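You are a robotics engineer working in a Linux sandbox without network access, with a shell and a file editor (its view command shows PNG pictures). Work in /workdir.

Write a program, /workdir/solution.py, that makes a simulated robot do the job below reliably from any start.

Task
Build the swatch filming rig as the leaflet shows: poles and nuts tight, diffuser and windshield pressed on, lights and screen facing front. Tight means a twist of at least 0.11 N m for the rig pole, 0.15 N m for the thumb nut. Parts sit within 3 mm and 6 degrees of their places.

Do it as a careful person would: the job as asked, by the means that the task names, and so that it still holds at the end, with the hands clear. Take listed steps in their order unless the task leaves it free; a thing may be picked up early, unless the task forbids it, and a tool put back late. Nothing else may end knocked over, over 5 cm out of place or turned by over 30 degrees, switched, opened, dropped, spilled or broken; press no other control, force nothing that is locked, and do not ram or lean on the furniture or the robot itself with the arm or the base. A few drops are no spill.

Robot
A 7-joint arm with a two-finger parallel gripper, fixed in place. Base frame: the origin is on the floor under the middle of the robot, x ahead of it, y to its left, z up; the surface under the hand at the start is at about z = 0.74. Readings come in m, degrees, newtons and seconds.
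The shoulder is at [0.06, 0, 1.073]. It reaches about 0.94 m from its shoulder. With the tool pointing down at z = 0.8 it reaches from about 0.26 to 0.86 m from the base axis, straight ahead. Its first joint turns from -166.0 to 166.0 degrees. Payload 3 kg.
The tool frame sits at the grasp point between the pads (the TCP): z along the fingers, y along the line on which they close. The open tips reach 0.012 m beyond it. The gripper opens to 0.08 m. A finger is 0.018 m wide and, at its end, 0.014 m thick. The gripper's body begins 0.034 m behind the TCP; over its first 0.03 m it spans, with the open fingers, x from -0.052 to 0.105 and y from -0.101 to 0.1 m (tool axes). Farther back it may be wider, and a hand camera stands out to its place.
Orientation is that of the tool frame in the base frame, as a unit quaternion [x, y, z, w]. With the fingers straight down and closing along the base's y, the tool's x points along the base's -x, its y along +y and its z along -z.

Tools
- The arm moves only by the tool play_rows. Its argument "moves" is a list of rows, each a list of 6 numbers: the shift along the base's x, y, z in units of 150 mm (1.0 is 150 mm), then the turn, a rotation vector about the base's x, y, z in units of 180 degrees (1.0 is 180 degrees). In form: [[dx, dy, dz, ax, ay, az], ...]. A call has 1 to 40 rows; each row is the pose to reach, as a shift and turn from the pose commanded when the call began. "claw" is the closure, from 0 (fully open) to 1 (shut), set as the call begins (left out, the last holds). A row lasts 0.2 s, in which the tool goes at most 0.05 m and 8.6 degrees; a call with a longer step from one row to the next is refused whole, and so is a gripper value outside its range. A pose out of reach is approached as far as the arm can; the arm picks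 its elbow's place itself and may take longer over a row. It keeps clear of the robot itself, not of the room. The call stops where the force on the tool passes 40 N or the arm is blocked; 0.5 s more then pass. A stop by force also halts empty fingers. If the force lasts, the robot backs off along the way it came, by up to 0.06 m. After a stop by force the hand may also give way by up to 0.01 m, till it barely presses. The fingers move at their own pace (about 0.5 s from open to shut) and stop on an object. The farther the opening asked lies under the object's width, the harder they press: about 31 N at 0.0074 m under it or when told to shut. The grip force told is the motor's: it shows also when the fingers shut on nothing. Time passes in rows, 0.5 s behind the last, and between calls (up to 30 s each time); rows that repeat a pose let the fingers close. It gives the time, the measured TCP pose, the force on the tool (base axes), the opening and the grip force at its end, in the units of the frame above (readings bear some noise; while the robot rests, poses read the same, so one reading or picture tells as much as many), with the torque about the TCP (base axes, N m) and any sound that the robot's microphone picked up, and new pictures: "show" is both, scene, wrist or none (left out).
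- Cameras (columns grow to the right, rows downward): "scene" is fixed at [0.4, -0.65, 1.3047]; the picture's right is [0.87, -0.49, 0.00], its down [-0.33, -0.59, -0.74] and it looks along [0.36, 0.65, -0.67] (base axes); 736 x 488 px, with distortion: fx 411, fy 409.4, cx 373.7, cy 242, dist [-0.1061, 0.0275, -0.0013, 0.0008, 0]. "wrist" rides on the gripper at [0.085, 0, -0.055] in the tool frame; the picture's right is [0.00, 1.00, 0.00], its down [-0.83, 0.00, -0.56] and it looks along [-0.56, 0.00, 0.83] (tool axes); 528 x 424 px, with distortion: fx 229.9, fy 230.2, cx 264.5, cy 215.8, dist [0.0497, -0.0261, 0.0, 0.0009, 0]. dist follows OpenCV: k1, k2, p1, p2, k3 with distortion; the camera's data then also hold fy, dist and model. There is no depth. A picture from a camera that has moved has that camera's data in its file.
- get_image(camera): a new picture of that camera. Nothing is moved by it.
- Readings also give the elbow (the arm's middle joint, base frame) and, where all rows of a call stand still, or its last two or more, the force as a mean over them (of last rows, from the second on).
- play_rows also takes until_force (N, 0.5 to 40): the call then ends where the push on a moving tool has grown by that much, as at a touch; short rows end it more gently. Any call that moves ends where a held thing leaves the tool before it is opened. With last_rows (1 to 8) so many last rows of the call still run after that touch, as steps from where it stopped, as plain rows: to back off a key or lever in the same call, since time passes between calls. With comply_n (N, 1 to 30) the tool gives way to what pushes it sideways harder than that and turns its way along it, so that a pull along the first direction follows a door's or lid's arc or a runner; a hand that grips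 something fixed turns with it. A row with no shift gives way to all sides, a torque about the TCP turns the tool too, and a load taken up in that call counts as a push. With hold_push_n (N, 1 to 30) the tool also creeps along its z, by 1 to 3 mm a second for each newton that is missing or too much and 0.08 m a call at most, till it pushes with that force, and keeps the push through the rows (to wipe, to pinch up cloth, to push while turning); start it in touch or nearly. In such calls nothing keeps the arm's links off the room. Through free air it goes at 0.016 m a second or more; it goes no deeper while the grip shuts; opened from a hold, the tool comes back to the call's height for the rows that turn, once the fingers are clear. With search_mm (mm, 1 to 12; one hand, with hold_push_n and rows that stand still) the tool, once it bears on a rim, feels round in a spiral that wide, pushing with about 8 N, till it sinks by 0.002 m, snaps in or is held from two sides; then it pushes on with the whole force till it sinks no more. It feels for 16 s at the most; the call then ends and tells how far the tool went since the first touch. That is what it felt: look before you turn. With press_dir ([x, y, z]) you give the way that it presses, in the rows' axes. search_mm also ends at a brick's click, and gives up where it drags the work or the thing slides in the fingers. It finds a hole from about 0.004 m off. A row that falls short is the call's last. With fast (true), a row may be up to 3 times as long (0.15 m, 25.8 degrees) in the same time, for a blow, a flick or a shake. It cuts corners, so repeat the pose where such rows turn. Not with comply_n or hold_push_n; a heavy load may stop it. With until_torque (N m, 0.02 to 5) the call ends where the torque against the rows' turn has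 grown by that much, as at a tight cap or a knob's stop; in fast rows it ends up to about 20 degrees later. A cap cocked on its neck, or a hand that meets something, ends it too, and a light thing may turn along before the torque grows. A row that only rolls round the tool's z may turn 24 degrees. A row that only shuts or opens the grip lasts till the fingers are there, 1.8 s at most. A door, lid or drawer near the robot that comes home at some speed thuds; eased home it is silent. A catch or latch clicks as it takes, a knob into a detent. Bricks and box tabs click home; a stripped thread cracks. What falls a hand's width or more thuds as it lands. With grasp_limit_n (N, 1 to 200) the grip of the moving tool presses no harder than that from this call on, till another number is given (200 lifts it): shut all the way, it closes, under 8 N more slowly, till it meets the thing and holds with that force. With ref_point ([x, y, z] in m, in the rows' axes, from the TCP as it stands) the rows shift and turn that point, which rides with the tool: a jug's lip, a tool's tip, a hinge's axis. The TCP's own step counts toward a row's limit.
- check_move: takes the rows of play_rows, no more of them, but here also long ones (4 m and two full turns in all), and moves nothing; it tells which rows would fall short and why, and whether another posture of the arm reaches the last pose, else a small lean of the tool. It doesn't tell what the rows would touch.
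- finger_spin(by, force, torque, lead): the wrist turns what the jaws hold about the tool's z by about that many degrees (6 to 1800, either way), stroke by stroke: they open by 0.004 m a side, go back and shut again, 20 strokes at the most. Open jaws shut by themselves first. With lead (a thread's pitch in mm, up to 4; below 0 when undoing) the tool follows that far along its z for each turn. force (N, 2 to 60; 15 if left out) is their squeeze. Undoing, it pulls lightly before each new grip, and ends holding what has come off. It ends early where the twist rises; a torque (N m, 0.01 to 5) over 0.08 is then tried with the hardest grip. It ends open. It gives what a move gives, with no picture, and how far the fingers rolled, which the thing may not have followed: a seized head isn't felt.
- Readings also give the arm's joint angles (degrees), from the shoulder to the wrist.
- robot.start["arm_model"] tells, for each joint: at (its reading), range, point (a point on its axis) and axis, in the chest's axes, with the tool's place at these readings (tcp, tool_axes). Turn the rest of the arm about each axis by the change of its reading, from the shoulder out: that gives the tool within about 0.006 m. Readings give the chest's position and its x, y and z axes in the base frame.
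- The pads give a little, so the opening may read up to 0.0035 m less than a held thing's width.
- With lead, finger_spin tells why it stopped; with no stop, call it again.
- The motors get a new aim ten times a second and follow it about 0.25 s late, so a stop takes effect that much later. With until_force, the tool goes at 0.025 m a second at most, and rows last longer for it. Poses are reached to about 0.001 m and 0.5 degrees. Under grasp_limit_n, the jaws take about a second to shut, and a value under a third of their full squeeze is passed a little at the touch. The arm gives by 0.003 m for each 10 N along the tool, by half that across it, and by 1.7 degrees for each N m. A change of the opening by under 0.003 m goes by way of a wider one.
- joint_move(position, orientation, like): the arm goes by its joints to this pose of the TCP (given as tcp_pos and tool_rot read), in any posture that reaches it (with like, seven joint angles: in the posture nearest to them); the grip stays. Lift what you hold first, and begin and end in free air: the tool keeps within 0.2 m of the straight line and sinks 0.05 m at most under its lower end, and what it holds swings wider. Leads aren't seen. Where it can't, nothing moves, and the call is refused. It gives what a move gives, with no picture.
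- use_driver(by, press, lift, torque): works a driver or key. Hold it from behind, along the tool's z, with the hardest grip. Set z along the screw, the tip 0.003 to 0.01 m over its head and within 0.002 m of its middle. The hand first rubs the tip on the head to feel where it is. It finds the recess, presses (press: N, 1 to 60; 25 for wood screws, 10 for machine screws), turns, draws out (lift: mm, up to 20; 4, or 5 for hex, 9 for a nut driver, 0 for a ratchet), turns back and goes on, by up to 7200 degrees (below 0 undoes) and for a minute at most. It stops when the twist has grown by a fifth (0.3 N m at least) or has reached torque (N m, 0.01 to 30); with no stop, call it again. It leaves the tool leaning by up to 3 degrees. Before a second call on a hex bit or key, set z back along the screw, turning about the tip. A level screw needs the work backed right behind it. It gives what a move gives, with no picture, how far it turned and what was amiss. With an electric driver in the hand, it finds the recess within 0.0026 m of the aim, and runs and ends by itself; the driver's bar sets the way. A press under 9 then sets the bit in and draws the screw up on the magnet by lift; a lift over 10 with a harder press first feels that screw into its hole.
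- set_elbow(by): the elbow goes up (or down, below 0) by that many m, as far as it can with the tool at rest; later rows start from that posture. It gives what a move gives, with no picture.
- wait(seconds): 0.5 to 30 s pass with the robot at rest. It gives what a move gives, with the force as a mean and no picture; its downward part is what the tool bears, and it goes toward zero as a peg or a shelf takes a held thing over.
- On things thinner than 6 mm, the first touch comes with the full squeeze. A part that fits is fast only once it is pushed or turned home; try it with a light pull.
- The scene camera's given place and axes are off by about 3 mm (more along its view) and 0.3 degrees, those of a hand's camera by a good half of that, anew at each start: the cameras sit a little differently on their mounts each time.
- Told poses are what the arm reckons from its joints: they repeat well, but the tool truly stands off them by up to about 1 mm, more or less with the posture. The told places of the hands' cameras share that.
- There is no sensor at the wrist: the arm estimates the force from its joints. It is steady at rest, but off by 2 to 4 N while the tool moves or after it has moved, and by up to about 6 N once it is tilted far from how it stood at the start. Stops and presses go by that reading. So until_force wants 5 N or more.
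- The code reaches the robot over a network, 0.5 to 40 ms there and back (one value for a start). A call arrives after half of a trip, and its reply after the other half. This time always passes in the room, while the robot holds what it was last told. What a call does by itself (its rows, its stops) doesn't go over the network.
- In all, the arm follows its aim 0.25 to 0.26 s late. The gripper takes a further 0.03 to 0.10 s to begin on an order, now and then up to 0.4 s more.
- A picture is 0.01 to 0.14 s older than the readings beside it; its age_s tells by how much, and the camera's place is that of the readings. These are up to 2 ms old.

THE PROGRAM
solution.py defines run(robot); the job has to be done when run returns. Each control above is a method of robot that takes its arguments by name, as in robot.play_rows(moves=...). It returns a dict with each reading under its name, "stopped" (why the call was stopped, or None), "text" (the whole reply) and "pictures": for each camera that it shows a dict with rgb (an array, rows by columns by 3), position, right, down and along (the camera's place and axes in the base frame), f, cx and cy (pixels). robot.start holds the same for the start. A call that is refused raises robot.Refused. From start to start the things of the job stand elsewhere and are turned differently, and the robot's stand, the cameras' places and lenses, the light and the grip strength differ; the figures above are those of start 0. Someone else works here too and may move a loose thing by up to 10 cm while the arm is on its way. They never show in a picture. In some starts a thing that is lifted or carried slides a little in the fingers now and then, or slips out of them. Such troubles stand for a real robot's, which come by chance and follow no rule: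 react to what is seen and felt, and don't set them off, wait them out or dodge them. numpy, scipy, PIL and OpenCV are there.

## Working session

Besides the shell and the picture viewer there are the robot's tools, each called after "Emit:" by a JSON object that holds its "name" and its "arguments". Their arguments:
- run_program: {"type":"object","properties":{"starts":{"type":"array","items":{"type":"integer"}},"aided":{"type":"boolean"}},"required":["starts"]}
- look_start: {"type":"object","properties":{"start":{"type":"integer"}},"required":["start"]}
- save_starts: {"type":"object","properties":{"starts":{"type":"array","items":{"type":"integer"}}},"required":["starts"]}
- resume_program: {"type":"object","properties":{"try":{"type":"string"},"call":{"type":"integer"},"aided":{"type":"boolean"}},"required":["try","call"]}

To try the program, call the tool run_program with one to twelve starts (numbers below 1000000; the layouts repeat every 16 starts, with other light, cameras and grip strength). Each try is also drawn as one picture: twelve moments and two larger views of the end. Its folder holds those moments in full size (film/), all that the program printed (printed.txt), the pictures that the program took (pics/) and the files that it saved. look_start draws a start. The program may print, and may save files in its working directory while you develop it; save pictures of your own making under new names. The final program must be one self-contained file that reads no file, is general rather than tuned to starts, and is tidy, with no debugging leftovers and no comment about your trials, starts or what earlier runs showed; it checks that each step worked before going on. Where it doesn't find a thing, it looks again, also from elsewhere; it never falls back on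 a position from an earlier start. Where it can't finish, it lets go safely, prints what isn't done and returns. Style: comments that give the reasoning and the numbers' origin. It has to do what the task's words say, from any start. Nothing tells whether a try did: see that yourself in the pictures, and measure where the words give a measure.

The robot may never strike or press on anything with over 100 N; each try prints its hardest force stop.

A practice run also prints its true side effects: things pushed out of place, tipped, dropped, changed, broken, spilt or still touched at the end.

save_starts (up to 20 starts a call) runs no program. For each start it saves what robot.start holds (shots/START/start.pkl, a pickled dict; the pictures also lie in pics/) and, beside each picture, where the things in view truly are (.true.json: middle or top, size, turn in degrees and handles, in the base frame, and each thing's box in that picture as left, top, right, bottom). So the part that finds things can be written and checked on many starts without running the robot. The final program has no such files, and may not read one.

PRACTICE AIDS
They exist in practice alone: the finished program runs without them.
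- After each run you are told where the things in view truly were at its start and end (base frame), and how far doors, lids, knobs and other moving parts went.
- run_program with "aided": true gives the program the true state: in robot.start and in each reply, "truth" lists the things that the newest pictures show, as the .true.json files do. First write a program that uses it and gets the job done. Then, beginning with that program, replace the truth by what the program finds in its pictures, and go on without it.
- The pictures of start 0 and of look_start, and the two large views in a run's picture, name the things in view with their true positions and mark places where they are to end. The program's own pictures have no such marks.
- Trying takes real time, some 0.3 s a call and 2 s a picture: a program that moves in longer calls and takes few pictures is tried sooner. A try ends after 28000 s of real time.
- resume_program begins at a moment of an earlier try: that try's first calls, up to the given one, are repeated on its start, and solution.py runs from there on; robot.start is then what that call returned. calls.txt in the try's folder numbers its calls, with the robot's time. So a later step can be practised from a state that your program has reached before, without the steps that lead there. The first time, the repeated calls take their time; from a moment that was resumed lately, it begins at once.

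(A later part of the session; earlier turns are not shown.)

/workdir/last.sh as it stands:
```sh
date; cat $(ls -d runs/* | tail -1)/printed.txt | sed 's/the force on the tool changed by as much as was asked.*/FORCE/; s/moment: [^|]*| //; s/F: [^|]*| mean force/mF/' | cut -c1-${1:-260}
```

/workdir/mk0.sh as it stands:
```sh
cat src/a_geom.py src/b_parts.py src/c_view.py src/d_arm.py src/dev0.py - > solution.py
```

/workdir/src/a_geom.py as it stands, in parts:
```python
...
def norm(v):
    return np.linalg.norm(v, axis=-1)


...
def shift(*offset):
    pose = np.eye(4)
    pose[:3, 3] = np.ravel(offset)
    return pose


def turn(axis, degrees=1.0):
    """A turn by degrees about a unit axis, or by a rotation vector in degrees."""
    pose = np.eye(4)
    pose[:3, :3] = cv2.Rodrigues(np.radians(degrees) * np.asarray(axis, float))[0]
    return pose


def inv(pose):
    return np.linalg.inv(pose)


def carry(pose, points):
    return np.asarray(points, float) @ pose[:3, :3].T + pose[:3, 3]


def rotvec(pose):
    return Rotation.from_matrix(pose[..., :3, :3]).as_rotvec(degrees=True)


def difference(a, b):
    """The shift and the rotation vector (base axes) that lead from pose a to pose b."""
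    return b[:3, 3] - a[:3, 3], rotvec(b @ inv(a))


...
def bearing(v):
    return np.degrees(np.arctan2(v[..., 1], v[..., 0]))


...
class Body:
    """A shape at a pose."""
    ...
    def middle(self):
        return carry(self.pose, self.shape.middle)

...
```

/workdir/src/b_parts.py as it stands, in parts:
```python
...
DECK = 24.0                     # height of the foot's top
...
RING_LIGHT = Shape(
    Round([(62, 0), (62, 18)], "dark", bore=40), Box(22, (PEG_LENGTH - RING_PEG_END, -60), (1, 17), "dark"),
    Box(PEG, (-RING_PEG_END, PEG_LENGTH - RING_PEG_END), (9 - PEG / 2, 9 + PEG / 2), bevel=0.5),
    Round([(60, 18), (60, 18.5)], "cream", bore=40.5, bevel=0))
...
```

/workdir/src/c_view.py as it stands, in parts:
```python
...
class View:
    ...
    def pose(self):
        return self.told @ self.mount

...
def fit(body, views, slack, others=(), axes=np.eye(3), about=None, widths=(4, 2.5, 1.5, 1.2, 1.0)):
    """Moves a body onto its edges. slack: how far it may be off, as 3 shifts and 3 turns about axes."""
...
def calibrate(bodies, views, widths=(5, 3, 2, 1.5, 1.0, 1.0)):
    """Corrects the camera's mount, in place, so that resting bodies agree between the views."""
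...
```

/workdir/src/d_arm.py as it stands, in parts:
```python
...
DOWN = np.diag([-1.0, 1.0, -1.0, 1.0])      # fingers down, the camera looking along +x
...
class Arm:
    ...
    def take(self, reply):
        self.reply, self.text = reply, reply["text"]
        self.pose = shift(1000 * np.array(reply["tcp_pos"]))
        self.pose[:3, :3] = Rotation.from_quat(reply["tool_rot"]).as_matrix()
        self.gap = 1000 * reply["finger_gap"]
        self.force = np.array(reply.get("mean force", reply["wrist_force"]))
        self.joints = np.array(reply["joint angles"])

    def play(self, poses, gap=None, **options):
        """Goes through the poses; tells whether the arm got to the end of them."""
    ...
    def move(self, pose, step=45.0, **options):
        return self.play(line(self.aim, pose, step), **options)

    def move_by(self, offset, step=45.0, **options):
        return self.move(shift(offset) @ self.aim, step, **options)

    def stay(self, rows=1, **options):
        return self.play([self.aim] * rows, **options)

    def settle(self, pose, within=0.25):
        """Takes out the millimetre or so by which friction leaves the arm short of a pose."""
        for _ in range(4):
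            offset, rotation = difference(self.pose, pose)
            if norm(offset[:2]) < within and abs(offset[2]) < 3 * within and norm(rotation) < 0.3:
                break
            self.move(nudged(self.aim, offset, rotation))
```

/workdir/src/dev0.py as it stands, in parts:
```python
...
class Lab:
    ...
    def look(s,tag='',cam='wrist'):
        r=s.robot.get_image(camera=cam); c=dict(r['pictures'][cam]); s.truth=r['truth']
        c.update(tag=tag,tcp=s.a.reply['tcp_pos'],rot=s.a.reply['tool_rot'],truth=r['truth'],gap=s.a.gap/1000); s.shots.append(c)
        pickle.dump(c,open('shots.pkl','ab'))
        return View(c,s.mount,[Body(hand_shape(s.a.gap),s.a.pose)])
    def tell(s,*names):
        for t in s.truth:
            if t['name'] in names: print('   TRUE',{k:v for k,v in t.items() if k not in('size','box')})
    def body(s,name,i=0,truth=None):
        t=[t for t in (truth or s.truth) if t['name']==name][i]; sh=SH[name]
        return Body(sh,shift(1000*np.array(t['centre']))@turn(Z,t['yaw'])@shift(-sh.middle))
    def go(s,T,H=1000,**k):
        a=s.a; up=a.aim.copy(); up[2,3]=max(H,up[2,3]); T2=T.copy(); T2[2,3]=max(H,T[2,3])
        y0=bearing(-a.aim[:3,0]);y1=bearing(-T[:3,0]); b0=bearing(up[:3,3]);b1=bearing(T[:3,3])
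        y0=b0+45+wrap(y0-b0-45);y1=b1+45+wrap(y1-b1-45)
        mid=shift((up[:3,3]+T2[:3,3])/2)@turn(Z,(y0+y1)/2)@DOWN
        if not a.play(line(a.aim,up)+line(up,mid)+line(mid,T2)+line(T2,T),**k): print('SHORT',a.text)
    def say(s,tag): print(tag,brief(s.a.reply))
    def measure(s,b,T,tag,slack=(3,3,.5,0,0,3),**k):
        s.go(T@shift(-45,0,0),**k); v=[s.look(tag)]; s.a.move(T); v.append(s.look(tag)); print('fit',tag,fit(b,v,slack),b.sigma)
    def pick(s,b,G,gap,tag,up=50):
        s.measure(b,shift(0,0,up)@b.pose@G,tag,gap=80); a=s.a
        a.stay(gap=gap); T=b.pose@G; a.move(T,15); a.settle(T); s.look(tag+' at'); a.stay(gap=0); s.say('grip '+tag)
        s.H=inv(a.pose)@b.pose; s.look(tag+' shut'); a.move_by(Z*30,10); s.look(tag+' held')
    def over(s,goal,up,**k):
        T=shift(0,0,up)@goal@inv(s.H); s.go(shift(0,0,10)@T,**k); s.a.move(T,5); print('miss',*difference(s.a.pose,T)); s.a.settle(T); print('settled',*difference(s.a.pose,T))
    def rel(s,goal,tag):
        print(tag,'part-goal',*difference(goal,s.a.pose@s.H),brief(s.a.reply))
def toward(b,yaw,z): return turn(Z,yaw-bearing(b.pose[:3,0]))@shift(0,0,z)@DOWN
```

```bash
cd /workdir; sh last.sh 230
```

```text
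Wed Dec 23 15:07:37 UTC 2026
Wed Dec 23 15:07:24 2026
SHORT t: 427.7
tcp_pos: [0.4124, -0.3642, 1.3102]
tool_rot: [0.955, 0.293, 0.032, -0.019]
wrist_force: [0.9, -0.1, -1.0]
moment: [-0.12, 0.21, -0.12]
finger_gap: 0.08
grip_force: 0.0
joint angles: [-82.9, 85.3, 153.1, 82.6, -87.8, 150.1, -208.6]
elbow: [0.1351, -0.302, 1.172]
out of reach, approached as far as the arm can: row 2 (row 2: joint 7 at its end (1 is at the shoulder); short by 0.007 m and 2.0 degrees)
joints allow a turn about the tool's z of: [330.0, 0.0]
chest position: [-0.0, 0.0001, 1.0732]
chest axes: [[1.0, 0.0, -0.0002], [0.0, 1.0, 0.0], [0.0002, 0.0, 1.0]]
Traceback (most recent call last):
  File "solution.py", line 610, in run
    r=Body(RING_LIGHT,shift(707.5,114,740)@turn(Z,-90)); L.pick(r,shift(0,-85,14)@turn(Z,90)@DOWN,40,'ring')
                                                         ~~~~~~^^^^^^^^^^^^^^^^^^^^^^^^^^^^^^^^^^^^^^^^^^^^^
  File "solution.py", line 598, in pick
    s.measure(b,shift(0,0,up)@b.pose@G,tag,gap=80); a=s.a
    ~~~~~~~~~^^^^^^^^^^^^^^^^^^^^^^^^^^^^^^^^^^^^^
  File "solution.py", line 596, in measure
    s.go(T@shift(-45,0,0),**k); v=[s.look(tag)]; s.a.move(T); v.append(s.look(tag)); print('fit',tag,fit(b,v,slack),b.sigma)
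                                                                                                                    ^^^^^^^
AttributeError: 'Body' object has no attribute 'sigma'
```

```bash
cd /workdir; cat >> src/dev0.py <<'E'
def fresh(L,name,i,T0,yaw=None):
    b=L.body(name,i,T0); L.go(shift(*(b.middle[:2]*0.93),900)@turn(Z,bearing(b.middle))@DOWN,H=950); L.a.stay(10); L.look('fresh')
    c=[L.body(name,k) for k in range(sum(t['name']==name for t in L.truth))]
    c=min(c,key=lambda c:norm(c.middle-b.middle)); print(name,'moved',c.middle-b.middle,time.ctime(),L.a.reply['t']); return c
E
sh mk0.sh <<'E'
def run(robot):
    t0=time.time(); print(time.ctime())
    L=Lab(robot); a=L.a; T0=L.truth
    foot=L.body('rig foot'); V=[]
    for y,z in((-90,880),(0,830),(90,880),(180,830)):
        L.go(shift(*foot.pose[:2,3],z)@turn(Z,y)@DOWN@shift(-20,0,0),H=900); V.append(L.look('cal'))
    calibrate([foot],V); print('mount',L.mount[:3,3],rotvec(L.mount),foot.pose[:3,3],rotvec(foot.pose))
    def put(goal,up,tag,names,F=6,gap=45,extra=2):
        L.over(goal,up); L.look(tag+' over'); L.tell(*names); a.move_by(-Z*(up+extra),2,until_force=F); L.rel(goal,tag); L.look(tag); L.tell(*names)
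    def leave(gap): a.stay(gap=gap); a.move_by(Z*45,15)
    def spin(g):
        for k in range(4):
            a.take(robot.finger_spin(by=1500,force=20,torque=0.22,lead=1.0)); a.aim=a.pose; L.rel(g,'spin')
            if a.reply['stopped']: break
        leave(45); print(time.ctime())
        q=a.joints; a.move(turn(Z,(q[6]+45)*0.6)@shift(turn(Z,-(q[6]+45)*0.6)[:3,:3]@a.aim[:3,3]-a.aim[:3,3])@a.aim)
    for i,x in enumerate((-95,95)):
        p=fresh(L,'rig pole',i,T0); L.pick(p,toward(p,45,70),45,'pole')
        goal=foot.pose@shift(x,30,DECK); goal[:3,:3]=p.pose[:3,:3]
        L.measure(foot,shift(0,0,30)@goal@inv(L.H),'foot'); goal[:3,3]=carry(foot.pose,(x,30,DECK))
        put(goal,11,'pole',['rig pole']); spin(goal)
    bar=fresh(L,'cross bar',0,T0); L.pick(bar,shift(0,0,14)@DOWN,42,'bar')
    goal=lambda:foot.pose@shift(0,30,DECK+75)
    L.measure(foot,shift(0,0,45)@goal()@inv(L.H),'foot')
    put(goal(),26,'bar',['cross bar']); leave(45); bar.pose=goal()
    for i,sx in enumerate((-95,95)):
        n=fresh(L,'thumb nut',i,T0); L.pick(n,toward(n,0,14),42,'nut')
        g=bar.pose@shift(sx,0,16); g[:3,:3]=n.pose[:3,:3]
        put(g,10,'nut',['thumb nut']); spin(g)
    r=fresh(L,'ring light',0,T0); L.pick(r,shift(0,-85,14)@turn(Z,90)@DOWN,40,'ring')
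    goal=lambda:bar.pose@shift(0,0,151)@turn(X,90)@shift(0,0,-9)
    a.move_by([0,0,190]); a.move(shift(0,0,70)@goal()@inv(L.H)); L.say('over'); v=[L.look('ring over')]; L.tell('ring light')
    a.move(shift(0,0,25)@goal()@inv(L.H)); v.append(L.look('ring over')); print(fit(bar,v,[2,2,.5,0,0,1],[Body(RING_LIGHT,a.pose@L.H)]))
    T=shift(0,0,15)@goal()@inv(L.H); a.move(T,5); a.settle(T); L.rel(goal(),'set'); L.look(); L.tell('ring light','cross bar')
    a.move_by(-Z*18,2,until_force=7); L.rel(goal(),'in'); L.look(); L.tell('ring light')
    if difference(goal(),a.pose@L.H)[0][2]>4:
        a.stay(3,hold_push_n=6,search_mm=4,press_dir=[0,0,-1]); a.aim=a.pose; L.rel(goal(),'search')
    a.stay(gap=36); a.move(a.aim@shift(0,0,-50),15); L.look('ring in'); L.tell('ring light','rig foot'); r.pose=goal()
    a.move_by([-30,0,100]); v=[L.look('ring up')]
    a.move(shift(500,280,1000)@DOWN)
    d=fresh(L,'diffuser ring',0,T0); d.pose=shift(d.pose[:3,3])@turn(Z,-90); L.pick(d,shift(50,0,13.5)@turn(Z,90)@DOWN,36,'diff')
    goal=lambda:r.pose@shift(0,0,18.5)
    a.move_by([0,0,200]); T=goal()@shift(0,0,80)@inv(L.H); a.move(shift(0,200,0)@T); a.move(T); v.append(L.look('ring up'))
    print('ring fit',fit(r,v[:1],[2,2,1,2,2,3],about=carry(r.pose,(0,-141,9))))
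    T=goal()@shift(0,0,6)@inv(L.H); a.move(T,15); a.settle(T); L.rel(goal(),'near'); L.look('near'); L.tell('ring light','diffuser ring')
    for k in range(14):
        a.play([a.aim@shift(0,0,1)]*2); L.rel(goal(),'push')
        if k%2 or 'snap' in a.text: L.look('push'); L.tell('ring light','diffuser ring','rig foot')
        if 'snap' in a.text or a.force[0]<-12: break
    L.look('end','scene')
    a.stay(gap=30); a.move(a.aim@shift(0,0,-50),10); L.look('end'); L.tell('ring light','diffuser ring','rig foot'); print(time.time()-t0)
    print(' '*2500)
E
```

```text
(no output)
```

Emit:
{"name": "run_program", "arguments": {"starts": [1,17], "aided": true}}

```text
start 1: the program ran to its end; ended at 746 s after 259 calls; force stops 0; side effects: rig diffuser is still touched; picture: runs/009_start1/film.png
truly, at the start (base frame, m): rig foot middle [0.599, -0.084, 0.756], turned -89.0 degrees; cross bar middle [0.731, -0.121, 0.748], turned -86.0 degrees; ring light middle [0.665, 0.115, 0.749], turned -90.0 degrees; microphone middle [0.533, -0.49, 0.774], turned -82.0 degrees; fill light middle [0.634, -0.303, 0.781], turned -90.0 degrees; colour filter middle [0.73, -0.291, 0.769], turned -88.0 degrees; shutter remote middle [0.784, -0.25, 0.765], turned 83.0 degrees; battery pack middle [0.722, -0.557, 0.757], turned -176.0 degrees; phone middle [0.749, -0.398, 0.819], turned -89.0 degrees; rig pole middle [0.434, 0.168, 0.789], turned -68.0 degrees; rig pole middle [0.524, 0.274, 0.789], turned -66.0 degrees; thumb nut middle [0.439, -0.257, 0.747], turned -107.0 degrees; thumb nut middle [0.534, -0.243, 0.747], turned -77.0 degrees; diffuser ring middle [0.728, 0.281, 0.745], turned 23.0 degrees; foam windshield middle [0.671, -0.377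, 0.757], turned -133.0 degrees
truly, at the end (base frame, m): rig foot middle [0.574, -0.083, 0.756], turned -77.0 degrees; cross bar middle [0.604, -0.075, 0.847], turned -77.0 degrees; ring light middle [0.691, -0.023, 0.749], turned -138.0 degrees; microphone middle [0.533, -0.49, 0.774], turned -82.0 degrees; fill light middle [0.634, -0.303, 0.781], turned -90.0 degrees; colour filter middle [0.73, -0.291, 0.769], turned -88.0 degrees; shutter remote middle [0.784, -0.25, 0.765], turned 83.0 degrees; battery pack middle [0.722, -0.557, 0.757], turned -176.0 degrees; phone middle [0.749, -0.398, 0.819], turned -89.0 degrees; rig pole middle [0.582, 0.017, 0.814], turned -56.0 degrees; rig pole middle [0.625, -0.168, 0.814], turned -54.0 degrees; thumb nut middle [0.582, 0.017, 0.863], turned -123.0 degrees; thumb nut middle [0.625, -0.168, 0.863], turned -76.0 degrees; diffuser ring middle [0.541, 0.102, 0.983], turned 61.0 degrees; foam windshield middle [0.671, -0.377, 0.757], turned -133.0 degrees; parts block middle [0.635, -0.275, 0.749], turned -90.0 degrees

start 17: the program ran to its end; ended at 705 s after 260 calls; force stops 1, the hardest at 40 N; side effects: rig diffuser is still touched; picture: runs/009_start17/film.png
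truly, at the start (base frame, m): rig foot middle [0.599, -0.083, 0.756], turned -89.0 degrees; cross bar middle [0.731, -0.121, 0.748], turned -86.0 degrees; ring light middle [0.665, 0.115, 0.749], turned -90.0 degrees; microphone middle [0.533, -0.49, 0.774], turned -82.0 degrees; fill light middle [0.635, -0.303, 0.781], turned -90.0 degrees; colour filter middle [0.73, -0.29, 0.769], turned -88.0 degrees; shutter remote middle [0.784, -0.25, 0.765], turned 83.0 degrees; battery pack middle [0.722, -0.557, 0.757], turned -176.0 degrees; phone middle [0.749, -0.398, 0.819], turned -89.0 degrees; rig pole middle [0.434, 0.168, 0.789], turned -68.0 degrees; rig pole middle [0.524, 0.274, 0.789], turned -66.0 degrees; thumb nut middle [0.439, -0.257, 0.747], turned -107.0 degrees; thumb nut middle [0.534, -0.243, 0.747], turned -77.0 degrees; diffuser ring middle [0.728, 0.282, 0.745], turned 23.0 degrees; foam windshield middle [0.671, -0.377, 0.757], turned -133.0 degrees
truly, at the end (base frame, m): rig foot middle [0.576, -0.084, 0.756], turned -77.0 degrees; cross bar middle [0.605, -0.077, 0.847], turned -77.0 degrees; ring light middle [0.666, 0.114, 0.749], turned -90.0 degrees; microphone middle [0.533, -0.49, 0.774], turned -82.0 degrees; fill light middle [0.635, -0.303, 0.781], turned -90.0 degrees; colour filter middle [0.73, -0.29, 0.769], turned -88.0 degrees; shutter remote middle [0.784, -0.25, 0.765], turned 83.0 degrees; battery pack middle [0.722, -0.557, 0.757], turned -176.0 degrees; phone middle [0.749, -0.398, 0.819], turned -89.0 degrees; rig pole middle [0.584, 0.015, 0.814], turned -56.0 degrees; rig pole middle [0.626, -0.171, 0.814], turned -54.0 degrees; thumb nut middle [0.584, 0.015, 0.863], turned -106.0 degrees; thumb nut middle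 [0.626, -0.171, 0.863], turned -79.0 degrees; diffuser ring middle [0.543, 0.102, 0.981], turned 67.0 degrees; foam windshield middle [0.671, -0.377, 0.757], turned -133.0 degrees; parts block middle [0.636, -0.275, 0.749], turned -90.0 degrees
```

```bash
cd /workdir; sed -i 's/tail -1)/tail -${2:-1} | head -1)/' last.sh; sh last.sh 200 2 | grep -v "^\(miss\|settled\|fit\|grip\)" | grep -v "TRUE.*\(pole\|nut\)"; echo; sh last.sh 200 | grep "moved\|Wed"
```

```text
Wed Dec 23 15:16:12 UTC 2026
Wed Dec 23 15:08:10 2026
mount [-0.48 -1.51 -1.38] [-0.02 -0.08 -0.05] [598.74 -85.18 740.02] [ -0.03   0.01 -89.42]
rig pole moved [0. 0. 0.] Wed Dec 23 15:08:20 2026 22.4
pole part-goal [-0.63  0.64  3.  ] [-0.11 -0.04  0.  ] t: 43.5 | p: [0.6276, 0.0111, 0.8369] | F: [-1.0, 1.6, -1.0] | gap: 0.0213 | gf: 27.1 | stopped in row 6: FORCE
spin part-goal [-0.77  1.67  0.6 ] [  0.84  -0.62 179.38] t: 103.9 | p: [0.6276, 0.0113, 0.8345] | mF: [-0.52, 0.81, 0.02] | gap: 0.0343 | gf: 0.0 | fingers rolled: 1080.0 | strokes: 7
spin part-goal [-0.52  0.78  0.5 ] [ -0.32   0.13 -15.95] t: 123.1 | p: [0.628, 0.0114, 0.8344] | mF: [-0.8, 0.48, -0.57] | gap: 0.0343 | gf: 0.0 | fingers rolled: 2.0 | strokes: 2 | stopped: the twis
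Wed Dec 23 15:09:12 2026
rig pole moved [0. 0. 0.] Wed Dec 23 15:09:15 2026 131.6
pole part-goal [0.06 0.14 3.23] [ 0.09 -0.21 -0.11] t: 156.4 | p: [0.6294, -0.1792, 0.838] | F: [-0.2, -0.1, -1.0] | gap: 0.0213 | gf: 26.6 | stopped in row 6: FORCE
spin part-goal [0.37 0.97 1.63] [ -0.49  -0.35 158.95] t: 216.6 | p: [0.6293, -0.1793, 0.8364] | mF: [0.52, 1.05, -2.56] | gap: 0.0345 | gf: 0.1 | fingers rolled: 1100.0 | strokes: 7
spin part-goal [-0.84  0.69  1.63] [  0.21   0.2  -60.69] t: 237.0 | p: [0.6292, -0.1791, 0.8364] | mF: [-0.03, 0.59, 0.13] | gap: 0.0345 | gf: 0.1 | fingers rolled: 23.0 | strokes: 2 | stopped: the t
Wed Dec 23 15:10:09 2026
cross bar moved [0. 0. 0.] Wed Dec 23 15:10:12 2026 244.9
   TRUE {'name': 'cross bar', 'centre': [0.629, -0.084, 0.873], 'yaw': -90.0, 'tilt': 0, 'foot_top_z': [0.864, 0.882]}
bar part-goal [ 0.97 -0.05  0.38] [ 0.08 -0.27 -0.31] t: 271.3 | p: [0.6289, -0.0854, 0.853] | F: [-0.7, 1.6, 3.3] | gap: 0.026 | gf: 26.8
   TRUE {'name': 'cross bar', 'centre': [0.629, -0.083, 0.847], 'yaw': -90.0, 'tilt': 0, 'foot_top_z': [0.839, 0.855]}
thumb nut moved [0. 0. 0.] Wed Dec 23 15:10:41 2026 279.8
nut part-goal [-0.4   0.67  8.78] [0.23 0.11 0.11] t: 299.9 | p: [0.6265, 0.0104, 0.8775] | F: [0.0, 1.2, -0.9] | gap: 0.0246 | gf: 26.8 | stopped in row 3: FORCE
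spin part-goal [-0.44  1.54  6.18] [  -0.31    1.33 -130.32] t: 361.3 | p: [0.6281, 0.0114, 0.8749] | mF: [0.26, 0.56, -2.0] | gap: 0.0389 | gf: 0.1 | fingers rolled: 1030.0 | strokes: 7
spin part-goal [-0.2   1.09  3.07] [   0.69    0.62 -130.32] t: 430.0 | p: [0.6281, 0.011, 0.8718] | mF: [-0.13, 0.76, -0.9] | gap: 0.0389 | gf: 0.0 | fingers rolled: 1080.0 | strokes: 7
spin part-goal [0.17 1.07 2.79] [ -0.25  -0.59 -35.62] t: 452.0 | p: [0.6272, 0.0114, 0.8715] | mF: [0.08, 1.27, -0.51] | gap: 0.039 | gf: 0.1 | fingers rolled: 64.0 | strokes: 3 | stopped: the twist 
Wed Dec 23 15:12:39 2026
thumb nut moved [0. 0. 0.] Wed Dec 23 15:12:41 2026 461.1
nut part-goal [-0.03  0.83  5.84] [ 0. -0.  0.] t: 475.6 | p: [0.6295, -0.1797, 0.8747] | F: [-0.3, 1.5, -1.9] | gap: 0.025 | gf: 27.0 | stopped in row 4: FORCE
spin part-goal [-0.08  0.82  3.54] [   0.12    0.15 -150.23] t: 536.5 | p: [0.6291, -0.1796, 0.8724] | mF: [0.93, 0.08, -0.54] | gap: 0.04 | gf: 0.1 | fingers rolled: 1050.0 | strokes: 7
spin part-goal [0.48 1.17 1.54] [   0.9    -0.32 -151.28] t: 604.9 | p: [0.6295, -0.1792, 0.8704] | mF: [-0.35, 0.2, -1.37] | gap: 0.039 | gf: 0.0 | fingers rolled: 1080.0 | strokes: 7
spin part-goal [-0.52  0.99  2.14] [-0.12 -0.93  9.17] t: 650.3 | p: [0.6288, -0.1795, 0.871] | mF: [-0.51, 0.18, -1.28] | gap: 0.0391 | gf: 0.1 | fingers rolled: 371.0 | strokes: 5 | stopped: the twi
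Wed Dec 23 15:14:48 2026
ring light moved [0. 0. 0.] Wed Dec 23 15:14:50 2026 658.6
over t: 676.4 | p: [0.6237, -0.0486, 0.9742] | F: [0.3, 1.6, -3.8] | gap: 0.0217 | gf: 26.7 | out of reach, approached as far as the arm can: row 10 (row 10: joint 5 at its end (1 is at the shoulder);
   TRUE {'name': 'ring light', 'centre': [0.639, -0.049, 1.014], 'yaw': -89.0, 'tilt': 72, 'foot_top_z': [0.911, 1.117]}
[0. 0. 0. 0. 0. 0.]
set part-goal [25.18 39.   60.48] [ 0.2  17.77  0.2 ] t: 680.9 | p: [0.6237, -0.0488, 0.9738] | F: [0.4, 2.0, -4.2] | gap: 0.0217 | gf: 26.7 | out of reach, approached as far as the arm can: row 1 (ro
   TRUE {'name': 'cross bar', 'centre': [0.604, -0.075, 0.847], 'yaw': -77.0, 'tilt': 0, 'foot_top_z': [0.839, 0.855]}
   TRUE {'name': 'ring light', 'centre': [0.639, -0.049, 1.014], 'yaw': -89.0, 'tilt': 72, 'foot_top_z': [0.911, 1.117]}
in part-goal [25.18 39.1  58.98] [ 0.2  17.77  0.2 ] t: 682.1 | p: [0.6237, -0.0487, 0.9723] | F: [0.6, 2.0, -5.2] | gap: 0.0217 | gf: 26.8 | out of reach, approached as far as the arm can: row 3 (row
   TRUE {'name': 'ring light', 'centre': [0.639, -0.049, 1.012], 'yaw': -89.0, 'tilt': 72, 'foot_top_z': [0.909, 1.115]}
search part-goal [25.16 38.81 55.98] [ 0.12 17.76  0.61] t: 694.7 | p: [0.6237, -0.0493, 0.9693] | mF: [0.79, 2.97, -4.3] | gap: 0.0217 | gf: 27.2 | out of reach, approached as far as the arm can: row
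   TRUE {'name': 'rig foot', 'centre': [0.574, -0.083, 0.756], 'yaw': -77.0, 'tilt': 0, 'foot_top_z': [0.74, 0.773]}
   TRUE {'name': 'ring light', 'centre': [0.691, -0.023, 0.749], 'yaw': -138.0, 'tilt': 0, 'foot_top_z': [0.74, 0.759]}
diffuser ring moved [0. 0. 0.] Wed Dec 23 15:15:25 2026 706.1
ring fit [ 0.85  0.09  0.48 -0.12 -1.15  0.99]
near part-goal [-39.89 193.3    4.39] [ 0.05 16.42 -2.48] t: 727.7 | p: [0.5632, 0.0581, 0.9983] | F: [0.0, 1.2, -3.9] | gap: 0.0181 | gf: 27.4 | out of reach, approached as far as the arm can: row 1 
   TRUE {'name': 'ring light', 'centre': [0.691, -0.023, 0.749], 'yaw': -138.0, 'tilt': 0, 'foot_top_z': [0.74, 0.759]}
   TRUE {'name': 'diffuser ring', 'centre': [0.572, 0.107, 0.996], 'yaw': 57.0, 'tilt': 75, 'foot_top_z': [0.92, 1.072]}
push part-goal [-38.77 193.21   3.03] [-0.03 16.42 -2.4 ] t: 728.7 | p: [0.5644, 0.058, 0.997] | F: [-0.5, 1.2, -4.5] | gap: 0.0181 | gf: 27.1
push part-goal [-37.09 193.7    3.19] [ 0.05 16.42 -2.48] t: 729.6 | p: [0.566, 0.0585, 0.9971] | F: [0.0, 1.5, -4.3] | gap: 0.0181 | gf: 27.2
   TRUE {'name': 'rig foot', 'centre': [0.574, -0.083, 0.756], 'yaw': -77.0, 'tilt': 0, 'foot_top_z': [0.74, 0.773]}
   TRUE {'name': 'ring light', 'centre': [0.691, -0.023, 0.749], 'yaw': -138.0, 'tilt': 0, 'foot_top_z': [0.74, 0.759]}
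   TRUE {'name': 'diffuser ring', 'centre': [0.575, 0.108, 0.995], 'yaw': 57.0, 'tilt': 75, 'foot_top_z': [0.919, 1.071]}
push part-goal [-37.09 193.6    3.19] [ 0.05 16.42 -2.48] t: 730.6 | p: [0.566, 0.0584, 0.9971] | F: [0.1, 1.6, -4.5] | gap: 0.0181 | gf: 26.4
push part-goal [-36.09 194.1    3.09] [ 0.05 16.42 -2.48] t: 731.6 | p: [0.567, 0.0589, 0.997] | F: [0.8, 1.5, -4.1] | gap: 0.0181 | gf: 26.8
   TRUE {'name': 'rig foot', 'centre': [0.574, -0.083, 0.756], 'yaw': -77.0, 'tilt': 0, 'foot_top_z': [0.74, 0.773]}
   TRUE {'name': 'ring light', 'centre': [0.691, -0.023, 0.749], 'yaw': -138.0, 'tilt': 0, 'foot_top_z': [0.74, 0.759]}
   TRUE {'name': 'diffuser ring', 'centre': [0.576, 0.108, 0.995], 'yaw': 57.0, 'tilt': 75, 'foot_top_z': [0.919, 1.071]}
push part-goal [-35.19 193.7    1.99] [ 0.05 16.42 -2.48] t: 732.5 | p: [0.5679, 0.0585, 0.9959] | F: [1.0, 1.3, -4.1] | gap: 0.0181 | gf: 26.3
push part-goal [-33.59 194.     2.19] [ 0.05 16.42 -2.48] t: 733.5 | p: [0.5695, 0.0588, 0.9961] | F: [0.9, 1.6, -4.0] | gap: 0.0181 | gf: 27.0
   TRUE {'name': 'rig foot', 'centre': [0.574, -0.083, 0.756], 'yaw': -77.0, 'tilt': 0, 'foot_top_z': [0.74, 0.773]}
   TRUE {'name': 'ring light', 'centre': [0.691, -0.023, 0.749], 'yaw': -138.0, 'tilt': 0, 'foot_top_z': [0.74, 0.759]}
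   TRUE {'name': 'diffuser ring', 'centre': [0.578, 0.108, 0.994], 'yaw': 57.0, 'tilt': 75, 'foot_top_z': [0.918, 1.07]}
push part-goal [-32.79 193.5    1.99] [ 0.05 16.42 -2.48] t: 734.5 | p: [0.5703, 0.0583, 0.9959] | F: [0.5, 1.7, -4.3] | gap: 0.0181 | gf: 27.0
push part-goal [-31.59 193.9    1.99] [ 0.05 16.42 -2.48] t: 735.4 | p: [0.5715, 0.0587, 0.9959] | F: [-0.1, 1.9, -4.1] | gap: 0.0181 | gf: 26.4
   TRUE {'name': 'rig foot', 'centre': [0.574, -0.083, 0.756], 'yaw': -77.0, 'tilt': 0, 'foot_top_z': [0.74, 0.773]}
   TRUE {'name': 'ring light', 'centre': [0.691, -0.023, 0.749], 'yaw': -138.0, 'tilt': 0, 'foot_top_z': [0.74, 0.759]}
   TRUE {'name': 'diffuser ring', 'centre': [0.58, 0.108, 0.994], 'yaw': 57.0, 'tilt': 75, 'foot_top_z': [0.918, 1.07]}
push part-goal [-30.49 193.6    1.19] [ 0.05 16.42 -2.48] t: 736.4 | p: [0.5726, 0.0584, 0.9951] | F: [0.3, 1.5, -3.5] | gap: 0.0181 | gf: 26.7
push part-goal [-29.29 193.7    1.19] [ 0.05 16.42 -2.48] t: 737.3 | p: [0.5738, 0.0585, 0.9951] | F: [-0.2, 1.0, -4.0] | gap: 0.0181 | gf: 27.2
   TRUE {'name': 'rig foot', 'centre': [0.574, -0.083, 0.756], 'yaw': -77.0, 'tilt': 0, 'foot_top_z': [0.74, 0.773]}
   TRUE {'name': 'ring light', 'centre': [0.691, -0.023, 0.749], 'yaw': -138.0, 'tilt': 0, 'foot_top_z': [0.74, 0.759]}
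   TRUE {'name': 'diffuser ring', 'centre': [0.583, 0.108, 0.993], 'yaw': 57.0, 'tilt': 75, 'foot_top_z': [0.917, 1.068]}
push part-goal [-29.29 193.8    1.19] [ 0.05 16.42 -2.48] t: 738.3 | p: [0.5738, 0.0586, 0.9951] | F: [-0.2, 1.1, -3.8] | gap: 0.0181 | gf: 27.1
push part-goal [-27.27 194.08   0.59] [-0.44 16.73 -2.49] t: 739.2 | p: [0.5759, 0.0589, 0.995] | F: [-1.1, 1.4, -4.1] | gap: 0.0181 | gf: 26.3
   TRUE {'name': 'rig foot', 'centre': [0.574, -0.083, 0.756], 'yaw': -77.0, 'tilt': 0, 'foot_top_z': [0.74, 0.773]}
   TRUE {'name': 'ring light', 'centre': [0.691, -0.023, 0.749], 'yaw': -138.0, 'tilt': 0, 'foot_top_z': [0.74, 0.759]}
   TRUE {'name': 'diffuser ring', 'centre': [0.584, 0.108, 0.992], 'yaw': 57.0, 'tilt': 74, 'foot_top_z': [0.916, 1.068]}
push part-goal [-26.51 193.56  -0.69] [-0.52 16.73 -2.57] t: 740.2 | p: [0.5766, 0.0584, 0.9938] | F: [-0.8, 2.0, -3.2] | gap: 0.0181 | gf: 26.5
push part-goal [-25.21 194.06  -0.89] [-0.52 16.73 -2.57] t: 741.9 | p: [0.5779, 0.0589, 0.9936] | F: [-0.3, 1.9, -3.6] | gap: 0.0181 | gf: 26.7
   TRUE {'name': 'rig foot', 'centre': [0.574, -0.083, 0.756], 'yaw': -77.0, 'tilt': 0, 'foot_top_z': [0.74, 0.773]}
   TRUE {'name': 'ring light', 'centre': [0.691, -0.023, 0.749], 'yaw': -138.0, 'tilt': 0, 'foot_top_z': [0.74, 0.759]}
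   TRUE {'name': 'diffuser ring', 'centre': [0.587, 0.108, 0.991], 'yaw': 57.0, 'tilt': 74, 'foot_top_z': [0.915, 1.067]}
   TRUE {'name': 'rig foot', 'centre': [0.574, -0.083, 0.756], 'yaw': -77.0, 'tilt': 0, 'foot_top_z': [0.74, 0.773]}
   TRUE {'name': 'ring light', 'centre': [0.691, -0.023, 0.749], 'yaw': -138.0, 'tilt': 0, 'foot_top_z': [0.74, 0.759]}
   TRUE {'name': 'diffuser ring', 'centre': [0.541, 0.102, 0.983], 'yaw': 61.0, 'tilt': 74, 'foot_top_z': [0.902, 1.063]}
463.12110328674316
                                                                                                                                                                                                        

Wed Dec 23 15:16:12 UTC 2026
Wed Dec 23 15:08:11 2026
rig pole moved [0. 0. 0.] Wed Dec 23 15:08:21 2026 22.3
Wed Dec 23 15:09:13 2026
rig pole moved [0. 0. 0.] Wed Dec 23 15:09:16 2026 133.1
Wed Dec 23 15:10:04 2026
cross bar moved [0. 0. 0.] Wed Dec 23 15:10:07 2026 234.0
thumb nut moved [0. 0. 0.] Wed Dec 23 15:10:32 2026 264.7
Wed Dec 23 15:12:30 2026
thumb nut moved [0. 0. 0.] Wed Dec 23 15:12:32 2026 445.3
Wed Dec 23 15:14:30 2026
ring light moved [0. 0. 0.] Wed Dec 23 15:14:33 2026 626.2
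diffuser ring moved [0. 0. 0.] Wed Dec 23 15:14:57 2026 669.4
```

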